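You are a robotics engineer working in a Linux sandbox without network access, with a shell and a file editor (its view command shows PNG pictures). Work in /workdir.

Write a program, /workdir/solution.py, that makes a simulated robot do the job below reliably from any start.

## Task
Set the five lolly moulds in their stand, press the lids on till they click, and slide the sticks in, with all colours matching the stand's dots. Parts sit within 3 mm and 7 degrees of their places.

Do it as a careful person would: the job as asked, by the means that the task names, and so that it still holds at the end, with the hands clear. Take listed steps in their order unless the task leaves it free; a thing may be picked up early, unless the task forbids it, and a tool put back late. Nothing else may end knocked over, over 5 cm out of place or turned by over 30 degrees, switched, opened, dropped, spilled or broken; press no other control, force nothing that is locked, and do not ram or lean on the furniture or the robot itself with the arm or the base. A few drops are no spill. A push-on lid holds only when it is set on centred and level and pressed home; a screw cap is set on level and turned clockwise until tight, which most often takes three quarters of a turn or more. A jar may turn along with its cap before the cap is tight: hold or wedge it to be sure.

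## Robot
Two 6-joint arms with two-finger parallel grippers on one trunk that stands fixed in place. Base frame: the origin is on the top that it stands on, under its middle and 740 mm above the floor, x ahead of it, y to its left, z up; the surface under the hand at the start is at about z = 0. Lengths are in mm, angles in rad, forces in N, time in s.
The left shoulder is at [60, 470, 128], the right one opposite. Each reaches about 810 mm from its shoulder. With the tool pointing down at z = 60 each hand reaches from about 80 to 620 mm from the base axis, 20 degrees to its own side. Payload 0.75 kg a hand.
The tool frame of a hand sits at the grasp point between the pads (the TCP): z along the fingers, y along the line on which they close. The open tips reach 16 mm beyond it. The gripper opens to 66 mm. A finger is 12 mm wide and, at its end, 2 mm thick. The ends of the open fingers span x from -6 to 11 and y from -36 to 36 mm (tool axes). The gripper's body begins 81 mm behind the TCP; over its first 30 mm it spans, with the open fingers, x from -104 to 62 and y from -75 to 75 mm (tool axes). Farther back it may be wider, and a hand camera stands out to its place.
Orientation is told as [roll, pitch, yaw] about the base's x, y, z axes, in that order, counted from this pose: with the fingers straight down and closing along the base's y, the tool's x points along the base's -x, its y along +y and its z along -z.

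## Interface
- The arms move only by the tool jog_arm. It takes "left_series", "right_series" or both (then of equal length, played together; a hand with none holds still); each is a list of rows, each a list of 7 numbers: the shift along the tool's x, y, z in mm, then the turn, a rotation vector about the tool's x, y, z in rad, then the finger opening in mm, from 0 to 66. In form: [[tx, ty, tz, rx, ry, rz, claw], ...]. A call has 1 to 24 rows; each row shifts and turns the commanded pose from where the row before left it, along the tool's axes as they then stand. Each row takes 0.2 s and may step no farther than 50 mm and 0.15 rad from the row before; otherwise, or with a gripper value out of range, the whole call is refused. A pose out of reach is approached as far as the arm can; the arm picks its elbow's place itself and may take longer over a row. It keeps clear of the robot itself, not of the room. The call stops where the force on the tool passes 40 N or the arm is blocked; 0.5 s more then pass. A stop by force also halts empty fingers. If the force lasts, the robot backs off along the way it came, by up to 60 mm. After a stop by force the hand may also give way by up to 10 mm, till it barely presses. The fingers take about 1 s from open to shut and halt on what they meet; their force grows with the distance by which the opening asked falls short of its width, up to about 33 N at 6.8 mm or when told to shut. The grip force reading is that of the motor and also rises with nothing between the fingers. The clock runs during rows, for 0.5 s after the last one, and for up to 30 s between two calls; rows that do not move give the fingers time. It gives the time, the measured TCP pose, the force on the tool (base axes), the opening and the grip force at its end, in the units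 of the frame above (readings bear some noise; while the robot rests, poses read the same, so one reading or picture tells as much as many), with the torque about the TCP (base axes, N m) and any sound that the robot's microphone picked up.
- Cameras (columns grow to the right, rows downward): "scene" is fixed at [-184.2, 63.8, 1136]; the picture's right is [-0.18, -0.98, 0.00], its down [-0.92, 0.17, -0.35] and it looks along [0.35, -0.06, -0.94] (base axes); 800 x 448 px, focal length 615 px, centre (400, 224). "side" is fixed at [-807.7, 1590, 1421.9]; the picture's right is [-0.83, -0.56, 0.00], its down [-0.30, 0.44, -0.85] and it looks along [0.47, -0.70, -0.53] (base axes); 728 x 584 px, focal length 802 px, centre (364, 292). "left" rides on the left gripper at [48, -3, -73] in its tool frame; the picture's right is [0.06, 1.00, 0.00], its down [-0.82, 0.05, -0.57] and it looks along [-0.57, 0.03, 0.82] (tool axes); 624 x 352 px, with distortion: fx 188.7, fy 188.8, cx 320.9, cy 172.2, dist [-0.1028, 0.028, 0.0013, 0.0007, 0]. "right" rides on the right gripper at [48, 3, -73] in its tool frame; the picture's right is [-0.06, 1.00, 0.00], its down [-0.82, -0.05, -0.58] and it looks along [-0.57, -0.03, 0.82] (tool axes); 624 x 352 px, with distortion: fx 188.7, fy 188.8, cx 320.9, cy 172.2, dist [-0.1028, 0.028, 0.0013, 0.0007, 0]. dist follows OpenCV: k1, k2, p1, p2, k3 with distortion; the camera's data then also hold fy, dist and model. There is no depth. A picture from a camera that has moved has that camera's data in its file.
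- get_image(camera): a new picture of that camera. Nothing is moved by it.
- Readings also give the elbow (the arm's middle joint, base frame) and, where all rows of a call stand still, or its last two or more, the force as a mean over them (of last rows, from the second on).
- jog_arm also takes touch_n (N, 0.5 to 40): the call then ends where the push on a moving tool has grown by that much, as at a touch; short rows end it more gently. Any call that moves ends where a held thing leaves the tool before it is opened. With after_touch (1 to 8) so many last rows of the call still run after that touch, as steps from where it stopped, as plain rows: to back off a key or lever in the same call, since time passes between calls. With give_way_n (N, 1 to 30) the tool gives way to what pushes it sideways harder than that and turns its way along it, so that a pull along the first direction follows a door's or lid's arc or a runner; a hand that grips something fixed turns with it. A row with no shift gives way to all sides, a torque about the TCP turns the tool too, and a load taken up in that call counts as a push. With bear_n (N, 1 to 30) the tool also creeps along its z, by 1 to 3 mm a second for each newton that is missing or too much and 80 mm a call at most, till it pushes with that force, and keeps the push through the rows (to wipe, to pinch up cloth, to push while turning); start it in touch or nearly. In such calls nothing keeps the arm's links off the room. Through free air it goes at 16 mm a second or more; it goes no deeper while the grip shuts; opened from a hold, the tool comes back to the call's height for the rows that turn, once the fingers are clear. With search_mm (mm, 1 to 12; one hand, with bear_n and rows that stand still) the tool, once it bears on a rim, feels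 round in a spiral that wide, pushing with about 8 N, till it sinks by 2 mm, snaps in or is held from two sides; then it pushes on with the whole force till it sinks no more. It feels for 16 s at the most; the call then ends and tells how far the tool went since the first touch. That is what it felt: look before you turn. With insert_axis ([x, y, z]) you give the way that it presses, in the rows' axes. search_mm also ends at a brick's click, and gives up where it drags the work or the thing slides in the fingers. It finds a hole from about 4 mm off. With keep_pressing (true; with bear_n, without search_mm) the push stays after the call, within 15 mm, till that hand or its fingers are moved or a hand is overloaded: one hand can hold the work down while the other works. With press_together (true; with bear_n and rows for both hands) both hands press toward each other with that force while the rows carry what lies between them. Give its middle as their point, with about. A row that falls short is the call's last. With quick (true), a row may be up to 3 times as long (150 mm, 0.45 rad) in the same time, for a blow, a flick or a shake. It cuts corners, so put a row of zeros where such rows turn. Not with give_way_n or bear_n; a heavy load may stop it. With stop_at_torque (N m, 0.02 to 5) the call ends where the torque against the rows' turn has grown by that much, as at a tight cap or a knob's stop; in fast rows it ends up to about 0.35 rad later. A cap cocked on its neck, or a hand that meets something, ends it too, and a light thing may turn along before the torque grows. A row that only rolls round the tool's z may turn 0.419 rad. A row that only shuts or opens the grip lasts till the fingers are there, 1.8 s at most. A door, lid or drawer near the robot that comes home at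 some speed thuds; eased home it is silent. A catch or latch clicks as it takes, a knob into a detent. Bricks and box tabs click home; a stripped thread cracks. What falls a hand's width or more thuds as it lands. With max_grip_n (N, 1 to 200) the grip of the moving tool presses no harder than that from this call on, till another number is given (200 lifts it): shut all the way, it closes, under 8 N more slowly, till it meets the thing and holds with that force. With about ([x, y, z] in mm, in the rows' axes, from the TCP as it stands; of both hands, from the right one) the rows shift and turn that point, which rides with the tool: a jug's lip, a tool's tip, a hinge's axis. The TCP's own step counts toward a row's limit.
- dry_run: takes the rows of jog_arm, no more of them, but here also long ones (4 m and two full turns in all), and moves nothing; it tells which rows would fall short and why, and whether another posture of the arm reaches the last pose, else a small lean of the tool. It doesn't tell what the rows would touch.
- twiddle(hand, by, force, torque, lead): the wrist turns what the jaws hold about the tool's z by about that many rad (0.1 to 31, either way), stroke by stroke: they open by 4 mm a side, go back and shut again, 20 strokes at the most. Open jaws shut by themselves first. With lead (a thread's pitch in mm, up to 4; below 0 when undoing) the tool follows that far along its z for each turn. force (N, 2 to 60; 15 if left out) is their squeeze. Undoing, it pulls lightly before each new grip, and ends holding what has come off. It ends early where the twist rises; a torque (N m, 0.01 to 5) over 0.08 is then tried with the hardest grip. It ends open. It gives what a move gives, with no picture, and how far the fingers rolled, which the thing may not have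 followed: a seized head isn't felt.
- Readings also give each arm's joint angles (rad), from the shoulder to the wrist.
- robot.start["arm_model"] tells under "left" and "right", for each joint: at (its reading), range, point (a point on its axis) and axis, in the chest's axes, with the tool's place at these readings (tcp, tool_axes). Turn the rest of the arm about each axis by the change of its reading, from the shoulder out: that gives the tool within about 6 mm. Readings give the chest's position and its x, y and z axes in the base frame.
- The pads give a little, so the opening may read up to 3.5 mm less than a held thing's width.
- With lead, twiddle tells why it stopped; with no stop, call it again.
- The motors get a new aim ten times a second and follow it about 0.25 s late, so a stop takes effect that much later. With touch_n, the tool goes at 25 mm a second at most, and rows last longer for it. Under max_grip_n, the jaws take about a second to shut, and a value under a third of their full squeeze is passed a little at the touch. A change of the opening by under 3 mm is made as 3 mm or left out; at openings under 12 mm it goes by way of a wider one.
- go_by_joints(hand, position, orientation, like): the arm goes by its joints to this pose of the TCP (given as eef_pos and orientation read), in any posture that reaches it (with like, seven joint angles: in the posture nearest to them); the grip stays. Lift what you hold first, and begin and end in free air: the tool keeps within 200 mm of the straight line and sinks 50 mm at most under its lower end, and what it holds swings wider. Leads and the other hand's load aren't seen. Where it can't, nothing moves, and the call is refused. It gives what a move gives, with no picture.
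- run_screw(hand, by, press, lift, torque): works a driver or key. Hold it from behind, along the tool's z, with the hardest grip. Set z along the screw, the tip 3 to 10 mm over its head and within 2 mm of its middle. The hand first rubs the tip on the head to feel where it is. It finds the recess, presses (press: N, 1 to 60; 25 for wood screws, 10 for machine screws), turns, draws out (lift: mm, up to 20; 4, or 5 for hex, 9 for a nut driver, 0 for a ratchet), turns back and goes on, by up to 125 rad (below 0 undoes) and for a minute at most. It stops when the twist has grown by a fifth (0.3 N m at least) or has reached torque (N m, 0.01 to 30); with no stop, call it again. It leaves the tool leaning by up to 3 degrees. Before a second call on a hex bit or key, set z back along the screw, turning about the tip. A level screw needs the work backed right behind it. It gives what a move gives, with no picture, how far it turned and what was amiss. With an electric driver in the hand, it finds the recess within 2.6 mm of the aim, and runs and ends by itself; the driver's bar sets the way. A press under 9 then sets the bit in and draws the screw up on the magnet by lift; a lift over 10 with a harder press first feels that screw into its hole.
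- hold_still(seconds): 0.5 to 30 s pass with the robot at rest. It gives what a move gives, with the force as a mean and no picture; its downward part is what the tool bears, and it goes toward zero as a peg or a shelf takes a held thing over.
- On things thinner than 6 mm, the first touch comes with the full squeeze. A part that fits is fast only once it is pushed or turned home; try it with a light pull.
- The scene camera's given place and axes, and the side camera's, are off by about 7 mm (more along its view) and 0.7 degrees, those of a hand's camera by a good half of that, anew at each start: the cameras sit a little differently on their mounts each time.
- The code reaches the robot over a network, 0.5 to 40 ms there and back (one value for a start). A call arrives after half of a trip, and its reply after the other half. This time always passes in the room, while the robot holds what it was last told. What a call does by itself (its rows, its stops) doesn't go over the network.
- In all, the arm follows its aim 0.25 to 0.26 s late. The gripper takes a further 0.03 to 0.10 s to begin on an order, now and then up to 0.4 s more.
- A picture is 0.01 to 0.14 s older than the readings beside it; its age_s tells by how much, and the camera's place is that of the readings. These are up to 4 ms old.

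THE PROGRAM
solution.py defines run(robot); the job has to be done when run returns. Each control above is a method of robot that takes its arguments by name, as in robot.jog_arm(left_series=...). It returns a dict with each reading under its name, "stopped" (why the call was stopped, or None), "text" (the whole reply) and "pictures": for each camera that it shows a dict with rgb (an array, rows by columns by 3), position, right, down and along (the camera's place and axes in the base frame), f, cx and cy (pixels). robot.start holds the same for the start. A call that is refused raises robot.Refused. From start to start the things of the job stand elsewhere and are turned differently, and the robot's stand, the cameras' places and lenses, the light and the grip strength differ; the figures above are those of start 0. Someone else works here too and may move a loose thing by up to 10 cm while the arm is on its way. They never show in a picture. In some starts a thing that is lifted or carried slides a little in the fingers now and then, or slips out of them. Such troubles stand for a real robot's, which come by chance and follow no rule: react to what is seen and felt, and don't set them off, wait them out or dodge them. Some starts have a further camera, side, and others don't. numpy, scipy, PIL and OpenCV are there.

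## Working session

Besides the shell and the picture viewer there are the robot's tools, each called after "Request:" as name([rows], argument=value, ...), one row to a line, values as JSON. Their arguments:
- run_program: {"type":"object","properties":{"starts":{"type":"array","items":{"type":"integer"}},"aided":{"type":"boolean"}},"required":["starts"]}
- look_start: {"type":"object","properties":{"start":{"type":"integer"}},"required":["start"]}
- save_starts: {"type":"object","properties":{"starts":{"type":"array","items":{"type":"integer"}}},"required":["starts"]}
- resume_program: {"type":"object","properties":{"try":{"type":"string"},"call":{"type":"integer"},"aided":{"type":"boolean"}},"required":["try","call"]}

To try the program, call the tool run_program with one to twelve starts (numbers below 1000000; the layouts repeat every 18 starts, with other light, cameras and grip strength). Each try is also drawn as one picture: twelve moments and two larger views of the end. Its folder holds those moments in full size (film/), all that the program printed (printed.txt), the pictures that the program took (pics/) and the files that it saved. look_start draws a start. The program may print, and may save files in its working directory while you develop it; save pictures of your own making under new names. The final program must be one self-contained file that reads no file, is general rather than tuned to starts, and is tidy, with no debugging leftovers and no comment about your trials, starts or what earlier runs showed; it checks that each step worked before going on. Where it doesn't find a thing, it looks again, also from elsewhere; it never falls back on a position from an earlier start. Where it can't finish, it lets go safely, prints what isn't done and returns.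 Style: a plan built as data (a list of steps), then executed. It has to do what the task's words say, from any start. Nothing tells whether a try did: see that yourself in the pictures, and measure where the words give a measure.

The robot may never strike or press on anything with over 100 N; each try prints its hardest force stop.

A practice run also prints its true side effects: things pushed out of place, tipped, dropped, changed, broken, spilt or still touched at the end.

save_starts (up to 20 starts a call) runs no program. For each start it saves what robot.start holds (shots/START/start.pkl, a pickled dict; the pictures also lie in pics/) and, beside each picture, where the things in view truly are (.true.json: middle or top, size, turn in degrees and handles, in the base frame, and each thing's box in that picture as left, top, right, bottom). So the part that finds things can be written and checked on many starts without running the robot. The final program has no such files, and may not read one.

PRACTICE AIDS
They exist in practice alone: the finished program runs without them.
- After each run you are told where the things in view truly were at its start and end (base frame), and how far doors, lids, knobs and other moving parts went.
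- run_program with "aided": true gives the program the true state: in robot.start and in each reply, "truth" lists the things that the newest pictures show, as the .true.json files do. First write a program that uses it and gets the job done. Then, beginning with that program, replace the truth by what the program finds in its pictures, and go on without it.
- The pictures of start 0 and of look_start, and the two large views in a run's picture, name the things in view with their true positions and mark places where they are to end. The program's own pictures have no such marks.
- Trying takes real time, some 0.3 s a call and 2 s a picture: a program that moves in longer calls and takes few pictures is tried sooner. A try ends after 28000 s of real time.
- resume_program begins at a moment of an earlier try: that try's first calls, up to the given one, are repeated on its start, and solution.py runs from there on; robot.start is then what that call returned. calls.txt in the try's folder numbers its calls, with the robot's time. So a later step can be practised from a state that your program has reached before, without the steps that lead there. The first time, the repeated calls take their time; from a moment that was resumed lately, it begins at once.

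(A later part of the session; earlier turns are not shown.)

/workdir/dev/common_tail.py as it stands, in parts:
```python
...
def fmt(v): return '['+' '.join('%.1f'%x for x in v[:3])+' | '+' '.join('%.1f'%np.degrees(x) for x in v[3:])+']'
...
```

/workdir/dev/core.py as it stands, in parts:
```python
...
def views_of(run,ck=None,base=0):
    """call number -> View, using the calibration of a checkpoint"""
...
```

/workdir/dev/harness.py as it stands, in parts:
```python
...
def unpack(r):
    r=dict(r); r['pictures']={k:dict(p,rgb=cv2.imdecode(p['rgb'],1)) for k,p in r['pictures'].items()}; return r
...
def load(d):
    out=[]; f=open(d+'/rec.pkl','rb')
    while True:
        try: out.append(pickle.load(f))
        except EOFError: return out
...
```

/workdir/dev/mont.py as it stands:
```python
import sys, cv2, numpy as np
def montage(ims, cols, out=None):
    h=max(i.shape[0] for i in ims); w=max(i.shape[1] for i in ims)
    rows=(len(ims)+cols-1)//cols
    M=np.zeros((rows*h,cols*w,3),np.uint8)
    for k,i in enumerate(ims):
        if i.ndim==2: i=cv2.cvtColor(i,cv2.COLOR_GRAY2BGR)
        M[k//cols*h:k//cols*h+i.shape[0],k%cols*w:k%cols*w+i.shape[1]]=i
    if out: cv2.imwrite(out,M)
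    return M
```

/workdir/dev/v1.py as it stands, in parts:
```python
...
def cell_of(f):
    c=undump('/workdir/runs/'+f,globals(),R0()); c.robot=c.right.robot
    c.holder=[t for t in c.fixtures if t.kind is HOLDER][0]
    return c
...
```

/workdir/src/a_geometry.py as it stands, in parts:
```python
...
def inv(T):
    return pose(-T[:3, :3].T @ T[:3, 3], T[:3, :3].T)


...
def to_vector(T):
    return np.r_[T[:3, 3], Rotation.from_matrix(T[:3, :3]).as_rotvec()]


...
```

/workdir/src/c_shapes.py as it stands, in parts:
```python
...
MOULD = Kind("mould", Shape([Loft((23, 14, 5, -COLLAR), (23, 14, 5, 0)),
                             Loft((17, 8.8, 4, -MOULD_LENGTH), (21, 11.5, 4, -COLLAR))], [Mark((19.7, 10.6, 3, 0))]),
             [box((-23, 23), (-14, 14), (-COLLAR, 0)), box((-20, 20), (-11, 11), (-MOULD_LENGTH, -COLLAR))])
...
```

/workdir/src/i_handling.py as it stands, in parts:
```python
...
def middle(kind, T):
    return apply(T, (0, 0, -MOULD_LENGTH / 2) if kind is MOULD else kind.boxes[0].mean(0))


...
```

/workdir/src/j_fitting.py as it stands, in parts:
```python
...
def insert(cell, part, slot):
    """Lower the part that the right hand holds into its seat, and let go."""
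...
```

Request:
run_program(starts=[17,22,33,29])

```text
start 17: the program ran to its end; ended at 720 s after 608 calls; force stops 0; side effects: none; picture: runs/020_start17/film.png
truly, at the start (base frame, mm): lolly mould middle [237.0, -24.0, 12.0], turned 90.0 degrees; lolly stick middle [409.0, -519.0, 58.0], turned -93.0 degrees; lolly mould middle [321.0, -10.0, 12.0], turned 90.0 degrees; lolly stick middle [414.0, -417.0, 58.0], turned -93.0 degrees; lolly mould middle [419.0, -15.0, 12.0], turned 103.0 degrees; lolly stick middle [408.0, -553.0, 58.0], turned -93.0 degrees; lolly mould middle [270.0, 143.0, 12.0], turned 108.0 degrees; lolly stick middle [411.0, -485.0, 58.0], turned -93.0 degrees; lolly mould middle [503.0, 114.0, 12.0], turned 53.0 degrees; lolly stick middle [412.0, -451.0, 58.0], turned -93.0 degrees; mould lid middle [225.0, -321.0, 9.0], turned -100.0 degrees; mould lid middle [463.0, -260.0, 9.0], turned -73.0 degrees; mould lid middle [243.0, -492.0, 9.0], turned -79.0 degrees; mould lid middle [208.0, -171.0, 9.0], turned -134.0 degrees; mould lid middle [512.0, -507.0, 9.0], turned -92.0 degrees; bottle crate middle [330.0, 560.0, 33.0], turned -90.0 degrees
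truly, at the end (base frame, mm): lolly mould middle [356.0, -264.0, 57.0], turned 90.0 degrees; lolly stick middle [355.0, -114.0, 98.0], turned -90.0 degrees; lolly mould middle [354.0, -164.0, 57.0], turned 90.0 degrees; lolly stick middle [355.0, -164.0, 98.0], turned 91.0 degrees; lolly mould middle [355.0, -114.0, 57.0], turned 90.0 degrees; lolly stick middle [356.0, -214.0, 98.0], turned -91.0 degrees; lolly mould middle [356.0, -314.0, 57.0], turned 90.0 degrees; lolly stick middle [356.0, -264.0, 98.0], turned 91.0 degrees; lolly mould middle [356.0, -214.0, 57.0], turned 90.0 degrees; lolly stick middle [356.0, -314.0, 98.0], turned -90.0 degrees; mould lid middle [355.0, -114.0, 103.0], turned 90.0 degrees; mould lid middle [354.0, -164.0, 103.0], turned 90.0 degrees; mould lid middle [356.0, -214.0, 103.0], turned -90.0 degrees; mould lid middle [356.0, -264.0, 103.0], turned -90.0 degrees; mould lid middle [356.0, -314.0, 103.0], turned -90.0 degrees; bottle cap middle [250.0, 328.0, 8.0], turned -90.0 degrees
set lid 1 on its mould: the red lid caught on its way in
ALL DONE

start 22: the program ran to its end; ended at 1148 s after 976 calls; force stops 0; side effects: none; picture: runs/020_start22/film.png
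truly, at the start (base frame, mm): lolly mould middle [183.0, -15.0, 12.0], turned 80.0 degrees; lolly stick middle [455.0, -494.0, 58.0], turned -75.0 degrees; lolly mould middle [282.0, -12.0, 12.0], turned 95.0 degrees; lolly stick middle [428.0, -396.0, 58.0], turned -75.0 degrees; lolly mould middle [479.0, -124.0, 12.0], turned 104.0 degrees; lolly stick middle [463.0, -527.0, 58.0], turned -75.0 degrees; lolly mould middle [274.0, 151.0, 12.0], turned 66.0 degrees; lolly stick middle [446.0, -461.0, 58.0], turned -75.0 degrees; lolly mould middle [491.0, 136.0, 12.0], turned 102.0 degrees; lolly stick middle [437.0, -429.0, 58.0], turned -75.0 degrees; mould lid middle [471.0, -329.0, 9.0], turned 160.0 degrees; mould lid middle [204.0, -502.0, 9.0], turned -166.0 degrees; mould lid middle [210.0, -373.0, 9.0], turned 124.0 degrees; mould lid middle [298.0, -459.0, 9.0], turned -124.0 degrees; mould lid middle [235.0, -259.0, 9.0], turned 127.0 degrees; bottle crate middle [330.0, 560.0, 33.0], turned -90.0 degrees
truly, at the end (base frame, mm): lolly mould middle [355.0, -215.0, 57.0], turned 90.0 degrees; lolly stick middle [455.0, -494.0, 58.0], turned -75.0 degrees; lolly mould middle [356.0, -265.0, 57.0], turned 90.0 degrees; lolly stick middle [428.0, -396.0, 58.0], turned -75.0 degrees; lolly mould middle [355.0, -164.0, 57.0], turned 91.0 degrees; lolly stick middle [463.0, -527.0, 58.0], turned -75.0 degrees; lolly mould middle [356.0, -114.0, 57.0], turned 89.0 degrees; lolly stick middle [446.0, -461.0, 58.0], turned -75.0 degrees; lolly mould middle [355.0, -315.0, 57.0], turned 89.0 degrees; lolly stick middle [437.0, -429.0, 58.0], turned -75.0 degrees; mould lid middle [356.0, -114.0, 103.0], turned 89.0 degrees; mould lid middle [204.0, -502.0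, 9.0], turned -166.0 degrees; mould lid middle [210.0, -373.0, 9.0], turned 124.0 degrees; mould lid middle [298.0, -459.0, 9.0], turned -124.0 degrees; mould lid middle [235.0, -259.0, 9.0], turned 127.0 degrees; bottle cap middle [250.0, 328.0, 8.0], turned -90.0 degrees
set mould 2 in the stand: the mould was not found
set mould 2 in the stand: the mould was not found
set mould 2 in the stand: the mould is not seen in the other hand
draw back: the right arm has no clear way there
set mould 2 in the stand: the right arm has no clear way there
set mould 2 in the stand: the mould is not where it was
set mould 2 in the stand: the mould is not seen in the fingers
set mould 4 in the stand: the mould is not where it was
set lid 2 on its mould: the right arm fell short
set lid 2 on its mould: the right arm fell short
set lid 2 on its mould: the right arm fell short
set lid 2 on its mould: the right arm fell short
set lid 2 on its mould: the right arm fell short
set lid 2 on its mould: the right arm fell short
set lid 2 on its mould: the right arm fell short
set lid 2 on its mould: the right arm fell short
NOT DONE set lid 2 on its mould

start 33: the program ran to its end; ended at 1250 s after 1104 calls; force stops 0; side effects: none; picture: runs/020_start33/film.png
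truly, at the start (base frame, mm): lolly mould middle [207.0, -154.0, 12.0], turned 84.0 degrees; lolly stick middle [427.0, -549.0, 58.0], turned -71.0 degrees; lolly mould middle [306.0, -47.0, 12.0], turned 91.0 degrees; lolly stick middle [394.0, -452.0, 58.0], turned -71.0 degrees; lolly mould middle [432.0, -124.0, 12.0], turned 85.0 degrees; lolly stick middle [439.0, -581.0, 58.0], turned -71.0 degrees; lolly mould middle [229.0, 73.0, 12.0], turned 112.0 degrees; lolly stick middle [416.0, -517.0, 58.0], turned -71.0 degrees; lolly mould middle [382.0, 42.0, 12.0], turned 111.0 degrees; lolly stick middle [405.0, -485.0, 58.0], turned -71.0 degrees; mould lid middle [195.0, -296.0, 9.0], turned -119.0 degrees; mould lid middle [399.0, -323.0, 9.0], turned -155.0 degrees; mould lid middle [18.0, -339.0, 9.0], turned -165.0 degrees; mould lid middle [273.0, -552.0, 9.0], turned 178.0 degrees; mould lid middle [1.0, -589.0, 9.0], turned -96.0 degrees; ice block middle [420.0, 510.0, 44.0], turned -90.0 degrees
truly, at the end (base frame, mm): lolly mould middle [306.0, -165.0, 57.0], turned 90.0 degrees; lolly stick middle [427.0, -549.0, 58.0], turned -71.0 degrees; lolly mould middle [305.0, -265.0, 57.0], turned 90.0 degrees; lolly stick middle [394.0, -452.0, 58.0], turned -71.0 degrees; lolly mould middle [305.0, -214.0, 57.0], turned 90.0 degrees; lolly stick middle [439.0, -581.0, 58.0], turned -71.0 degrees; lolly mould middle [305.0, -364.0, 57.0], turned 90.0 degrees; lolly stick middle [416.0, -517.0, 58.0], turned -71.0 degrees; lolly mould middle [306.0, -314.0, 57.0], turned 90.0 degrees; lolly stick middle [405.0, -485.0, 58.0], turned -71.0 degrees; mould lid middle [306.0, -165.0, 103.0], turned -91.0 degrees; mould lid middle [305.0, -214.0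, 103.0], turned -90.0 degrees; mould lid middle [305.0, -264.0, 104.0], turned 91.0 degrees; mould lid middle [306.0, -314.0, 103.0], turned 90.0 degrees; mould lid middle [1.0, -589.0, 9.0], turned -96.0 degrees; short divider middle [349.0, 275.0, 35.0], turned -90.0 degrees
set lid 1 on its mould: the red lid caught on its way in
set lid 5 on its mould: the blue lid was not found
set lid 5 on its mould: the blue lid was not found
set lid 5 on its mould: the blue lid was not found
set lid 5 on its mould: the blue lid was not found
set lid 5 on its mould: the blue lid was not found
set lid 5 on its mould: the blue lid was not found
set lid 5 on its mould: the blue lid was not found
set lid 5 on its mould: the blue lid was not found
NOT DONE set lid 5 on its mould

start 29: the program ran to its end; ended at 844 s after 707 calls; force stops 0; side effects: none; picture: runs/020_start29/film.png
truly, at the start (base frame, mm): lolly mould middle [217.0, 33.0, 12.0], turned 77.0 degrees; lolly stick middle [327.0, -437.0, 58.0], turned -82.0 degrees; lolly mould middle [299.0, 56.0, 12.0], turned 83.0 degrees; lolly stick middle [313.0, -336.0, 58.0], turned -82.0 degrees; lolly mould middle [409.0, -42.0, 12.0], turned 79.0 degrees; lolly stick middle [331.0, -471.0, 58.0], turned -82.0 degrees; lolly mould middle [235.0, 190.0, 12.0], turned 79.0 degrees; lolly stick middle [322.0, -403.0, 58.0], turned -82.0 degrees; lolly mould middle [410.0, 172.0, 12.0], turned 89.0 degrees; lolly stick middle [318.0, -369.0, 58.0], turned -82.0 degrees; mould lid middle [408.0, -415.0, 9.0], turned 174.0 degrees; mould lid middle [410.0, -271.0, 9.0], turned 65.0 degrees; mould lid middle [186.0, -104.0, 9.0], turned -120.0 degrees; mould lid middle [183.0, -240.0, 9.0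], turned 172.0 degrees; mould lid middle [157.0, -343.0, 9.0], turned 124.0 degrees; short divider middle [385.0, 375.0, 35.0], turned -90.0 degrees
truly, at the end (base frame, mm): lolly mould middle [306.0, -165.0, 57.0], turned 91.0 degrees; lolly stick middle [304.0, -64.0, 98.0], turned 91.0 degrees; lolly mould middle [306.0, -116.0, 57.0], turned 90.0 degrees; lolly stick middle [305.0, -116.0, 98.0], turned -90.0 degrees; lolly mould middle [304.0, -64.0, 57.0], turned 90.0 degrees; lolly stick middle [328.0, -470.0, 58.0], turned -83.0 degrees; lolly mould middle [306.0, -215.0, 57.0], turned 90.0 degrees; lolly stick middle [320.0, -403.0, 58.0], turned -83.0 degrees; lolly mould middle [305.0, -265.0, 57.0], turned 90.0 degrees; lolly stick middle [316.0, -369.0, 58.0], turned -83.0 degrees; mould lid middle [304.0, -64.0, 103.0], turned -90.0 degrees; mould lid middle [306.0, -116.0, 103.0], turned -90.0 degrees; mould lid middle [306.0, -165.0, 103.0], turned 91.0 degrees; mould lid middle [306.0, -215.0, 103.0], turned 90.0 degrees; mould lid middle [305.0, -265.0, 103.0], turned 90.0 degrees; stick holder middle [321.0, -402.0, 32.0], turned -83.0 degrees
set lid 2 on its mould: the orange lid is not where it was
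set lid 2 on its mould: the orange lid caught on its way in
set lid 3 on its mould: the yellow lid caught on its way in
slide stick 2 in: the orange stick is not in its seat
slide stick 2 in: there is no way to grip the orange stick
slide stick 2 in: there is no way to grip the orange stick
slide stick 2 in: there is no way to grip the orange stick
slide stick 2 in: there is no way to grip the orange stick
slide stick 2 in: there is no way to grip the orange stick
slide stick 2 in: there is no way to grip the orange stick
slide stick 2 in: there is no way to grip the orange stick
NOT DONE slide stick 2 in
```

```bash
cd /workdir; ls runs | tail -5; grep -v "sightings\|settle" runs/020_start22/log.txt | sed -n 8,95p | cut -c1-190
```

```text
019_start12
020_start17
020_start22
020_start29
020_start33
129 fit measure_hold None m 0.37 n 151 [-2.4 -0.4 -3.9 | -0.5 6.0 1.7] at [260.4  48.3 158.7]
129 fit measure_hold None m 0.53 n 173 [-6.1 -0.3 -0.3 | -0.6 4.2 1.9] at [252.8  44.4 145.6]
129 fit measure_hold None m 0.28 n 230 [3.5 0.4 -5.2 | -0.4 -7.6 1.6] at [265.5  51.8 173.1]
129 fit measure_hold None m 0.27 n 234 [4.4 -1.0 -5.2 | -0.3 -2.8 1.5] at [263.   48.8 168.9]
129 fit measure_hold None m 0.44 n 164 [-3.2 -1.4 -2.3 | -0.7 18.3 1.9] at [259.2  46.9 155.5]
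129 fit measure_hold None m 0.39 n 180 [-9.6 -0.9 4.7 | -0.3 8.3 1.1] at [248.1  40.2 132.5]
129 fit measure_hold None m 0.28 n 220 [-6.4 -2.3 -2.5 | -0.1 -10.7 2.0] at [278.7  56.6 169.4]
129 fit measure_hold None m 0.21 n 228 [-4.3 0.0 -3.5 | -0.2 -6.4 1.7] at [274.5  56.6 165.3]
132 fit measure_hold None m 0.60 n 131 [0.2 -1.9 0.8 | -0.6 1.0 1.4] at [260.1  -1.8 171.3]
132 fit measure_hold None m 0.60 n 131 [-0.0 -2.0 -9.1 | -0.5 1.0 1.4] at [260.   -1.8 171.2]
132 fit measure_hold None m 0.59 n 131 [0.1 -1.9 0.8 | -0.8 15.3 1.3] at [260.   -1.8 171.3]
132 fit measure_hold None m 0.58 n 194 [-6.1 -0.3 -0.3 | -0.5 4.2 2.0] at [251.2  -4.1 153.7]
132 fit measure_hold None m 0.44 n 132 [0.5 -0.5 0.1 | -0.4 -12.3 1.2] at [260.3  -0.3 172.7]
132 fit measure_hold None m 0.60 n 131 [2.5 -1.9 -8.9 | -0.3 -13.3 1.4] at [260.1  -1.8 171.3]
132 fit measure_hold None m 0.51 n 191 [-3.1 -0.7 -2.9 | -0.9 18.6 1.8] at [257.7  -1.  164.3]
132 fit measure_hold None m 0.45 n 176 [-9.5 -0.6 3.4 | -0.6 12.0 1.6] at [247.9  -6.7 144.9]
132 fit measure_hold None m 0.28 n 222 [-6.8 -2.1 -1.9 | -0.0 -11.1 1.9] at [276.5   7.7 176.7]
132 fit measure_hold None m 0.22 n 228 [-5.0 0.3 -2.6 | 0.0 -7.4 1.7] at [272.    7.7 171.9]
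136 fit hand_over None m 0.85 n 183 [-2.0 -3.3 -2.1 | -0.8 -0.1 -3.8] at [264.3  -1.7 172.2]
139 grip right 0 {'max_grip_n': 18.0} -> 27.2 16.0 None
140 grip left 58.7 {} -> 58.6 0.0 None
147 fit measure_hold None m 0.80 n 166 [-0.8 -1.4 0.1 | -0.9 0.5 -0.1] at [ 405.7 -119.5  202.5]
147 fit locate_stand None m 0.95 n 508 [0.6 -0.2 -0.5 | 0.0 -0.0 0.1] at [ 358.9 -216.9   -0.5]
154 grip right 35.1 {} -> 34.6 0.0 None
156 fit locate_stand None m 0.94 n 484 [-0.0 0.5 -0.1 | 0.0 -0.0 -0.0] at [ 358.8 -216.5   -0.6]
156 fit locate_seated None m 0.93 n 136 [0.2 -0.0 0.0 | 0.0 -0.0 -0.2] at [ 359.8 -116.5   98.4]
156 == ckpt set mould 2 in the stand t=164
184 fit look_closely None m 0.47 n 308 [-1.0 0.4 -1.7 | -4.1 0.1 0.7] at [ 314.9 -150.3  103.1]
213 fit look_closely None m 0.59 n 595 [-1.0 2.6 5.0 | 5.5 0.9 0.3] at [414.4 286.9  26.6]
259 TROUBLE set mould 2 in the stand Trouble('the mould was not found') ['set_mould', 'place', 'fetch', 'search']
265 == ckpt recovered
375 TROUBLE set mould 2 in the stand Trouble('the mould was not found') ['set_mould', 'place', 'fetch', 'search']
381 == ckpt recovered
427 fit look_closely None m 0.77 n 637 [0.2 -0.1 0.1 | -0.5 -3.4 -0.4] at [281.8  29.   14.8]
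433 fit locate None m 0.95 n 155 [-0.5 0.1 -1.2 | 0.5 0.2 -0.1] at [281.4  29.1  14.1]
435 fit locate None m 0.93 n 155 [-0.0 -0.0 -0.3 | 0.4 0.3 0.1] at [281.4  29.1  14.1]
437 grip left 0 {'max_grip_n': 10.0} -> 38.4 8.7 None
442 fit measure_hold None m 0.49 n 131 [-1.4 -1.0 1.1 | 0.5 -1.2 -0.0] at [261.   46.2 163.8]
442 fit measure_hold None m 0.52 n 132 [-2.4 -1.6 -6.1 | 0.3 -4.3 -0.7] at [259.4  43.9 158.5]
442 fit measure_hold None m 0.51 n 132 [-2.9 -1.5 3.4 | 0.3 10.6 -0.5] at [259.6  44.3 159.4]
442 fit measure_hold None m 0.49 n 132 [-5.0 -1.6 -5.7 | 0.3 9.7 -0.7] at [259.2  43.6 158. ]
442 fit measure_hold None m 0.29 n 132 [4.1 0.0 -4.1 | 0.3 -14.4 0.4] at [260.7  47.7 171.9]
442 fit measure_hold None m 0.46 n 133 [-2.2 -0.7 -4.2 | 0.1 -17.6 -1.1] at [260.   44.9 156.7]
442 fit measure_hold None m 0.50 n 132 [-3.3 -1.6 4.1 | 0.3 24.1 -0.7] at [259.2  43.7 158.2]
442 fit measure_hold None m 0.60 n 194 [-9.5 -0.6 -0.3 | 0.4 17.0 -0.8] at [254.4  41.8 147.3]
442 fit measure_hold None m 0.28 n 221 [-8.7 -1.6 -1.0 | 0.4 -13.9 -0.8] at [277.   54.2 168.3]
442 fit measure_hold None m 0.29 n 221 [-7.1 -1.8 -9.3 | 0.5 -14.9 -0.6] at [276.2  53.7 166.3]
446 fit hand_over None m 0.41 n 181 [-6.5 0.5 4.0 | -1.6 1.5 2.1] at [254.6  34.3 149.1]
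446 TROUBLE set mould 2 in the stand Trouble('the mould is not seen in the other hand') ['set_mould', 'place', 'fetch', 'hand_over']
452 TROUBLE draw back Trouble('the right arm has no clear way there') ['recover', 'park', 'travel']
452 == ckpt recovered
452 TROUBLE set mould 2 in the stand Trouble('the right arm has no clear way there') ['set_mould', 'place', 'fetch', 'hand_over', 'park', 'travel']
461 == ckpt recovered
462 fit measure_hold None m 0.47 n 193 [-0.0 -0.7 0.5 | 0.8 0.1 -0.9] at [233.  373.1 268.5]
462 fit measure_hold None m 0.47 n 193 [-0.1 -0.6 -9.4 | 0.8 -0.0 -1.0] at [233.1 373.  268.3]
462 fit measure_hold None m 0.47 n 193 [-0.0 -0.7 0.5 | 0.8 14.4 -0.8] at [233.1 373.2 268.5]
462 fit measure_hold None m 0.39 n 174 [-2.5 0.4 -4.1 | 0.5 6.4 -0.3] at [237.5 372.3 257.5]
462 fit measure_hold None m 0.72 n 130 [4.0 -0.8 -10.1 | 1.1 -2.6 -0.1] at [227.2 377.  287.9]
462 fit measure_hold None m 0.48 n 236 [4.5 1.5 -12.7 | -0.1 -1.5 -0.1] at [228.2 379.2 281.4]
462 fit measure_hold None m 0.37 n 177 [-1.5 0.4 6.5 | 0.5 19.4 -0.3] at [238.2 372.  255.9]
462 fit measure_hold None m 0.36 n 178 [-4.7 0.4 -2.3 | 0.4 17.9 -0.0] at [239.  371.9 254.1]
462 fit measure_hold None m 0.56 n 177 [4.0 -0.2 -7.8 | -0.0 -15.6 -0.3] at [227.4 377.5 286.7]
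462 fit measure_hold None m 0.47 n 180 [6.9 1.5 -12.3 | -0.1 -15.8 -0.1] at [228.2 379.3 281.4]
466 fit measure_hold None m 0.83 n 131 [-0.1 -0.8 -0.2 | 0.7 -0.3 -0.2] at [306.3 100.3  33.7]
468 grip left 50.3 {} -> 50.3 0.1 None
476 fit locate None m 0.99 n 189 [4.3 -3.2 -1.6 | 0.2 0.0 0.4] at [473.8 -86.2  14.7]
478 fit locate None m 0.98 n 155 [-0.3 -0.0 0.4 | 0.0 -0.1 0.0] at [473.4 -86.3  15.1]
480 grip right 0 {'max_grip_n': 10.0} -> 38.0 8.7 None
482 fit measure_hold None m 0.93 n 130 [0.6 -1.3 0.3 | -0.1 0.1 0.5] at [473.  -86.7  89. ]
486 fit measure_hold None m 0.89 n 130 [-0.0 -1.4 -0.1 | 0.0 -0.2 0.6] at [252.4  -3.8  33.3]
488 grip right 50.0 {} -> 50.0 0.0 None
496 fit locate None m 0.67 n 236 [-2.5 -6.5 -2.4 | -0.2 -0.2 0.9] at [248.2 -11.3   8.8]
498 fit locate None m 0.48 n 172 [-1.8 3.4 -1.0 | 0.3 0.2 1.5] at [245.5  -8.4   8. ]
498 TROUBLE set mould 2 in the stand Trouble('the mould is not where it was') ['set_mould', 'place', 'fetch', 'pick', 'locate']
505 == ckpt recovered
522 fit look_closely None m 0.68 n 644 [-0.0 0.0 0.1 | -0.1 0.4 0.0] at [246.9  -7.9  17.2]
527 fit locate None m 0.72 n 240 [-0.4 -0.1 -1.6 | 0.2 0.1 0.1] at [246.4  -8.   15.7]
529 fit locate None m 0.84 n 249 [-0.1 0.1 -0.9 | -0.2 -0.2 -0.1] at [246.3  -7.9  14.6]
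532 grip left 0 {'max_grip_n': 10.0} -> 38.2 8.6 None
537 fit measure_hold None m 0.50 n 230 [0.3 -1.5 1.0 | -0.3 -0.6 0.6] at [261.6  45.5 165. ]
537 fit measure_hold None m 0.49 n 230 [0.4 -1.6 -9.0 | -0.2 -0.6 0.6] at [261.6  45.4 165. ]
537 fit measure_hold None m 0.42 n 173 [-0.5 0.6 -5.2 | -0.1 8.6 0.5] at [261.9  48.1 166.2]
537 fit measure_hold None m 0.55 n 191 [-9.5 -0.4 2.8 | -0.3 -5.1 0.7] at [253.2  42.  136.9]
537 fit measure_hold None m 0.54 n 229 [0.4 -0.5 -2.7 | -0.4 -16.7 0.5] at [262.2  46.8 166.9]
537 fit measure_hold None m 0.50 n 177 [2.8 -1.8 -5.0 | 0.0 -19.9 0.6] at [257.9  43.  158.9]
537 fit measure_hold None m 0.40 n 169 [-5.2 2.0 -7.8 | -0.4 8.8 0.5] at [259.8  48.5 155.6]
537 fit measure_hold None m 0.29 n 174 [-2.1 -0.3 2.4 | -0.2 0.1 0.4] at [245.3  37.1 135.5]
537 fit measure_hold None m 0.26 n 209 [-1.1 -0.6 -7.9 | 0.3 -12.8 0.5] at [276.7  55.5 178.6]
```

View /workdir/runs/020_start22/film.png

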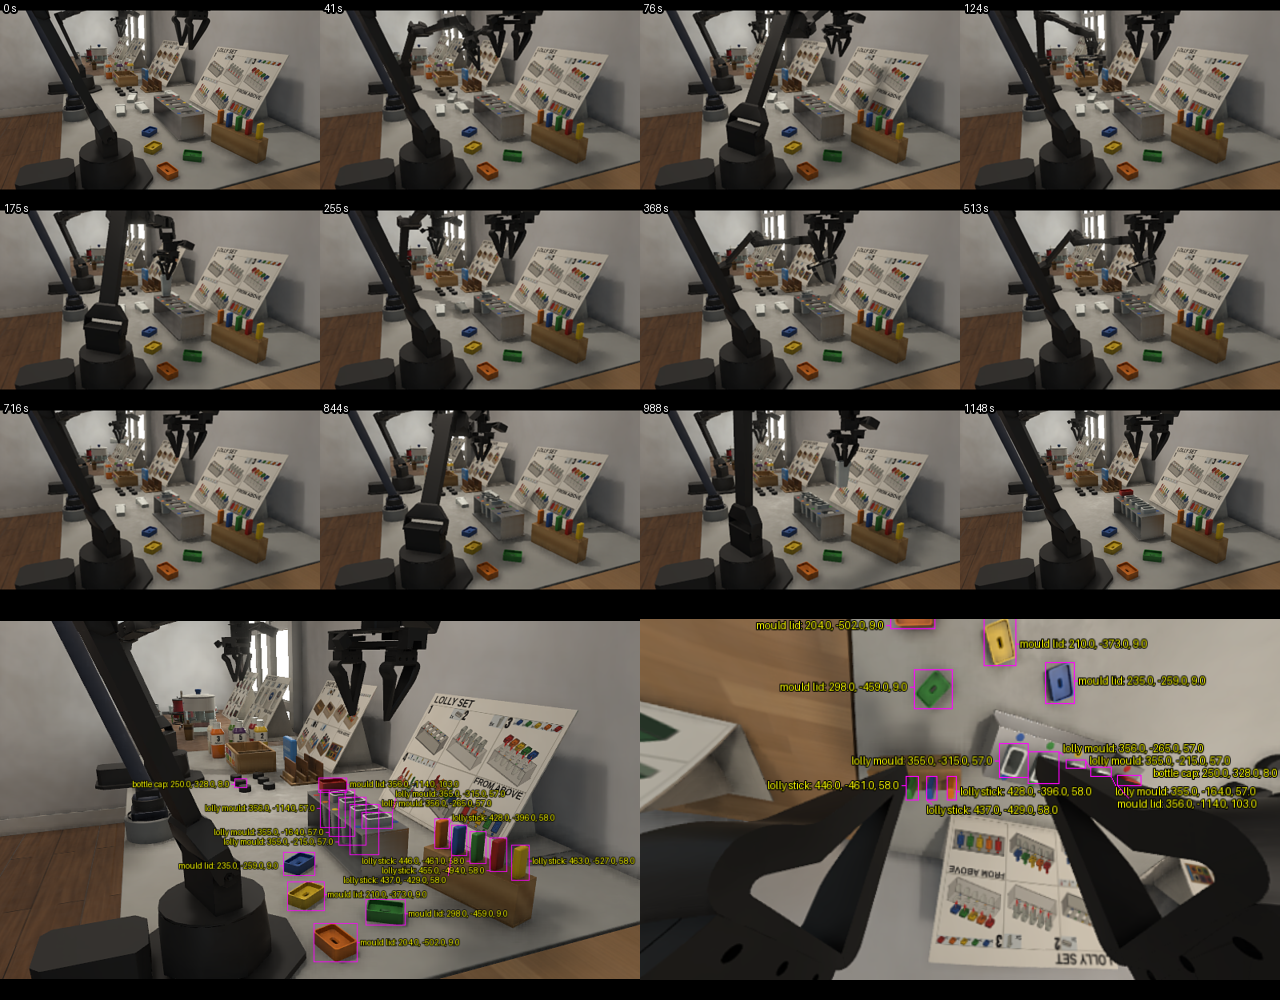

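```bash
cd /workdir && grep -v "sightings\|settle" runs/020_start22/log.txt | sed -n 1,7p | cut -c1-190; python3 - <<'EOF'
exec(open('/workdir/dev/v1.py').read().split("if __name__")[0])
import collections
for run in ['020_start17','020_start22','020_start29','020_start33']:
    f=sorted(glob.glob(f'runs/{run}/ck/*.pkl'),key=lambda f:int(os.path.basename(f)[:-4]))[0]
    c=cell_of(f[5:]); print(run,f)
    for a in c.arms: print('  ',a.side,np.degrees(a.offsets),fmt(to_vector(a.mount@inv(a.given_mount))),a.white)
    print('  ',[(str(p),middle(p.kind,p.pose).round().tolist()) for p in c.parts if p.kind is MOULD or p.lost])
    print('  ',collections.Counter(l.split()[1] if l.split()[1].isidentifier() else l.split()[2] for l in open(f'runs/{run}/calls.txt') if len(l.split())>2))
EOF
head -5 runs/020_start22/calls.txt | cut -c1-200
python3 - <<'EOF'
import sys,glob,cv2,os
sys.path.insert(0,'/workdir/dev')
from mont import montage
F=sorted(glob.glob('/workdir/runs/020_start22/fits/*.jpg')); seen=set(); G=[]
for f in F:
    b=os.path.basename(f)
    if 'sightings' in b: continue
    if b[:4] not in seen and int(b[:4])<540: seen.add(b[:4]); G.append(f)
montage([cv2.imread(f) for f in G[:20]],5,'/workdir/v/a.png')
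EOF
```

```text
98 == ckpt set mould 1 in the stand t=87
113 fit look_closely None m 0.74 n 673 [-0.3 0.1 0.2 | 1.5 3.8 0.3] at [294.4 187.9  14.6]
119 fit locate None m 0.72 n 155 [-1.2 -0.5 0.1 | 0.0 -0.0 0.1] at [293.2 187.5  14.7]
121 fit locate None m 0.81 n 155 [0.1 0.3 -0.6 | 0.0 -0.1 -0.1] at [293.4 187.7  14.1]
123 grip left 0 {'max_grip_n': 10.0} -> 38.7 8.7 None
129 fit measure_hold None m 0.51 n 131 [0.2 -1.8 0.6 | -0.5 1.3 1.8] at [261.8  47.4 163.7]
129 fit measure_hold None m 0.55 n 131 [0.1 -2.0 -9.4 | -0.5 1.4 1.6] at [261.9  47.3 163.8]
020_start17 runs/020_start17/ck/98.pkl
   right [-0.196  0.046 -0.289  0.842 -0.787  5.562] [-1.5 3.0 0.3 | -0.5 0.1 0.1] [0.97  0.984 1.047]
   left [ 0.904  0.471  0.064 -2.898 -1.698  1.414] [-1.3 2.8 4.1 | -0.0 0.0 -0.0] [0.961 0.993 1.047]
   [('mould', [241.0, -22.0, 12.0]), ('mould', [273.0, 145.0, 13.0]), ('mould', [325.0, -8.0, 11.0]), ('mould', [422.0, -13.0, 12.0]), ('mould', [507.0, 116.0, 10.0])]
   Counter({'s': 608})
020_start22 runs/020_start22/ck/98.pkl
   right [-2.449 -0.034 -0.295  4.995  0.476  4.92 ] [0.4 -1.3 2.0 | -0.1 -0.4 0.0] [0.941 0.991 1.073]
   left [-0.003  1.116 -1.278 -0.783  1.082 -3.242] [3.6 0.8 -0.3 | -0.4 -0.6 0.0] [0.94  0.985 1.081]
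   [('mould', [186.0, -18.0, 14.0]), ('mould', [496.0, 134.0, 11.0]), ('mould', [480.0, -124.0, 13.0]), ('mould', [320.0, 0.0, -42.0]), ('mould', [320.0, 0.0, -42.0])]
   Counter({'s': 976})
020_start29 runs/020_start29/ck/98.pkl
   right [-3.036  0.171 -0.113  4.185  2.675 -1.669] [7.7 -1.1 -4.9 | 0.0 -0.7 -0.0] [0.917 0.991 1.1  ]
   left [-0.536  0.16  -0.459  2.762 -0.78  -2.005] [-1.9 1.8 1.5 | 0.1 -0.4 0.0] [0.898 0.981 1.136]
   [('mould', [413.0, 168.0, 14.0]), ('mould', [239.0, 187.0, 14.0]), ('mould', [410.0, -46.0, 11.0]), ('mould', [219.0, 29.0, 15.0]), ('mould', [301.0, 52.0, 14.0])]
   Counter({'s': 707})
020_start33 runs/020_start33/ck/98.pkl
   right [-0.169 -0.236  0.249  0.77  -0.743 -0.541] [-2.7 -0.4 0.3 | -0.0 -0.3 -0.0] [0.953 0.976 1.075]
   left [-0.264 -0.079  0.418  0.141  0.275 -0.57 ] [0.4 1.9 1.6 | 0.4 0.2 0.0] [0.934 0.983 1.089]
   [('blue lid', [300.0, -180.0, 8.0]), ('mould', [228.0, 73.0, 8.0]), ('mould', [431.0, -125.0, 10.0]), ('mould', [382.0, 41.0, 10.0]), ('mould', [206.0, -157.0, 8.0]), ('mould', [305.0, -48.0, 9.0])]
   Counter({'s': 1104})
1 0.9 s go_by_joints
2 0.9 s dry_run
3 2.9 s jog_arm
4 3.6 s go_by_joints
5 3.6 s dry_run
```

View /workdir/v/a.png

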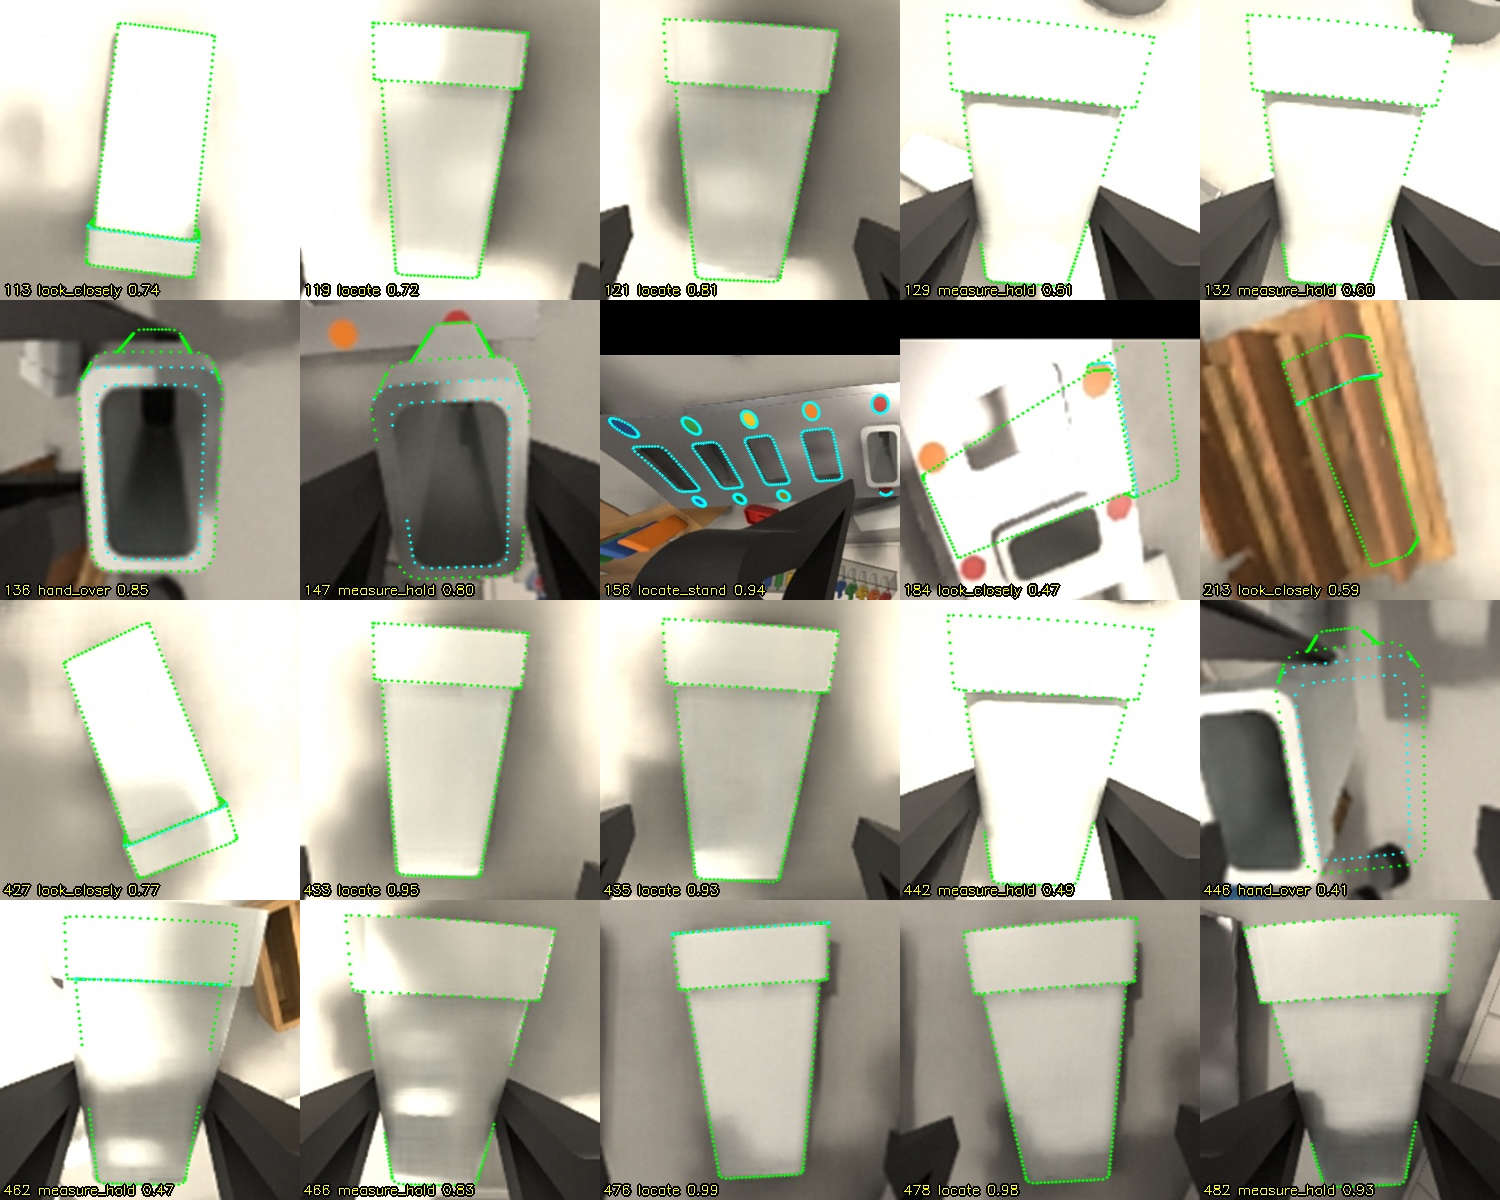

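```bash
cd /workdir && python3 - <<'EOF'
exec(open('/workdir/dev/core.py').read())
for d in sorted(glob.glob('runs/0[012][0-9]_start*')):
    if not os.path.exists(d+'/rec.pkl') or os.path.getsize(d+'/rec.pkl')>5e8 or not(d[5:8] in('007','018','020')): continue
    out={'left':[],'right':[]}; f=open(d+'/rec.pkl','rb')
    for n in range(100):
        try: m,k,r=pickle.load(f)
        except EOFError: break
        if m=='get_image' and k['camera'] in out:
            im=unpack(r)['pictures'][k['camera']]['rgb'][:150]; out[k['camera']].append(((im.min(2)>=250).mean(),np.percentile(im.mean(2),75)))
    print(d[5:],*['%s sat %.2f/%.2f p75 %d'%(s,np.mean([a for a,b in v]),np.max([a for a,b in v]),np.mean([b for a,b in v])) for s,v in out.items() if v])
cell,V=views_of('020_start22')
ks=[k for k in V if V[k].side=='left' and 70<k<98]; print(ks)
montage([V[k].raw[:,:,::-1] for k in ks[-6:]],2,'/workdir/v/a.png')
EOF
```

```text
007_start0 left sat 0.00/0.00 p75 149 right sat 0.00/0.02 p75 148
007_start1 left sat 0.00/0.02 p75 178 right sat 0.00/0.03 p75 166
007_start3 left sat 0.01/0.03 p75 198 right sat 0.03/0.10 p75 213
007_start4 left sat 0.00/0.01 p75 165 right sat 0.00/0.00 p75 151
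007_start5 left sat 0.00/0.00 p75 144 right sat 0.00/0.02 p75 141
007_start6 left sat 0.00/0.04 p75 161 right sat 0.00/0.04 p75 157
007_start7 left sat 0.00/0.00 p75 149 right sat 0.01/0.04 p75 142
007_start8 left sat 0.00/0.00 p75 162 right sat 0.00/0.02 p75 155
007_start9 left sat 0.00/0.00 p75 146 right sat 0.00/0.03 p75 139
018_start11 left sat 0.00/0.03 p75 156 right sat 0.00/0.00 p75 146
018_start12 left sat 0.02/0.06 p75 199 right sat 0.00/0.03 p75 175
018_start13 left sat 0.00/0.03 p75 155 right sat 0.00/0.03 p75 126
018_start14 left sat 0.01/0.04 p75 176 right sat 0.01/0.06 p75 156
018_start15 left sat 0.01/0.04 p75 207 right sat 0.01/0.06 p75 193
018_start16 left sat 0.00/0.00 p75 162 right sat 0.02/0.09 p75 181
018_start2 left sat 0.00/0.03 p75 170 right sat 0.01/0.07 p75 168
020_start17 left sat 0.00/0.01 p75 159 right sat 0.00/0.01 p75 148
020_start22 left sat 0.21/0.37 p75 250 right sat 0.01/0.07 p75 168
020_start29 left sat 0.00/0.00 p75 161 right sat 0.00/0.02 p75 157
020_start33 left sat 0.00/0.00 p75 148 right sat 0.01/0.02 p75 151
[81, 84, 87, 90, 93, 96]
```

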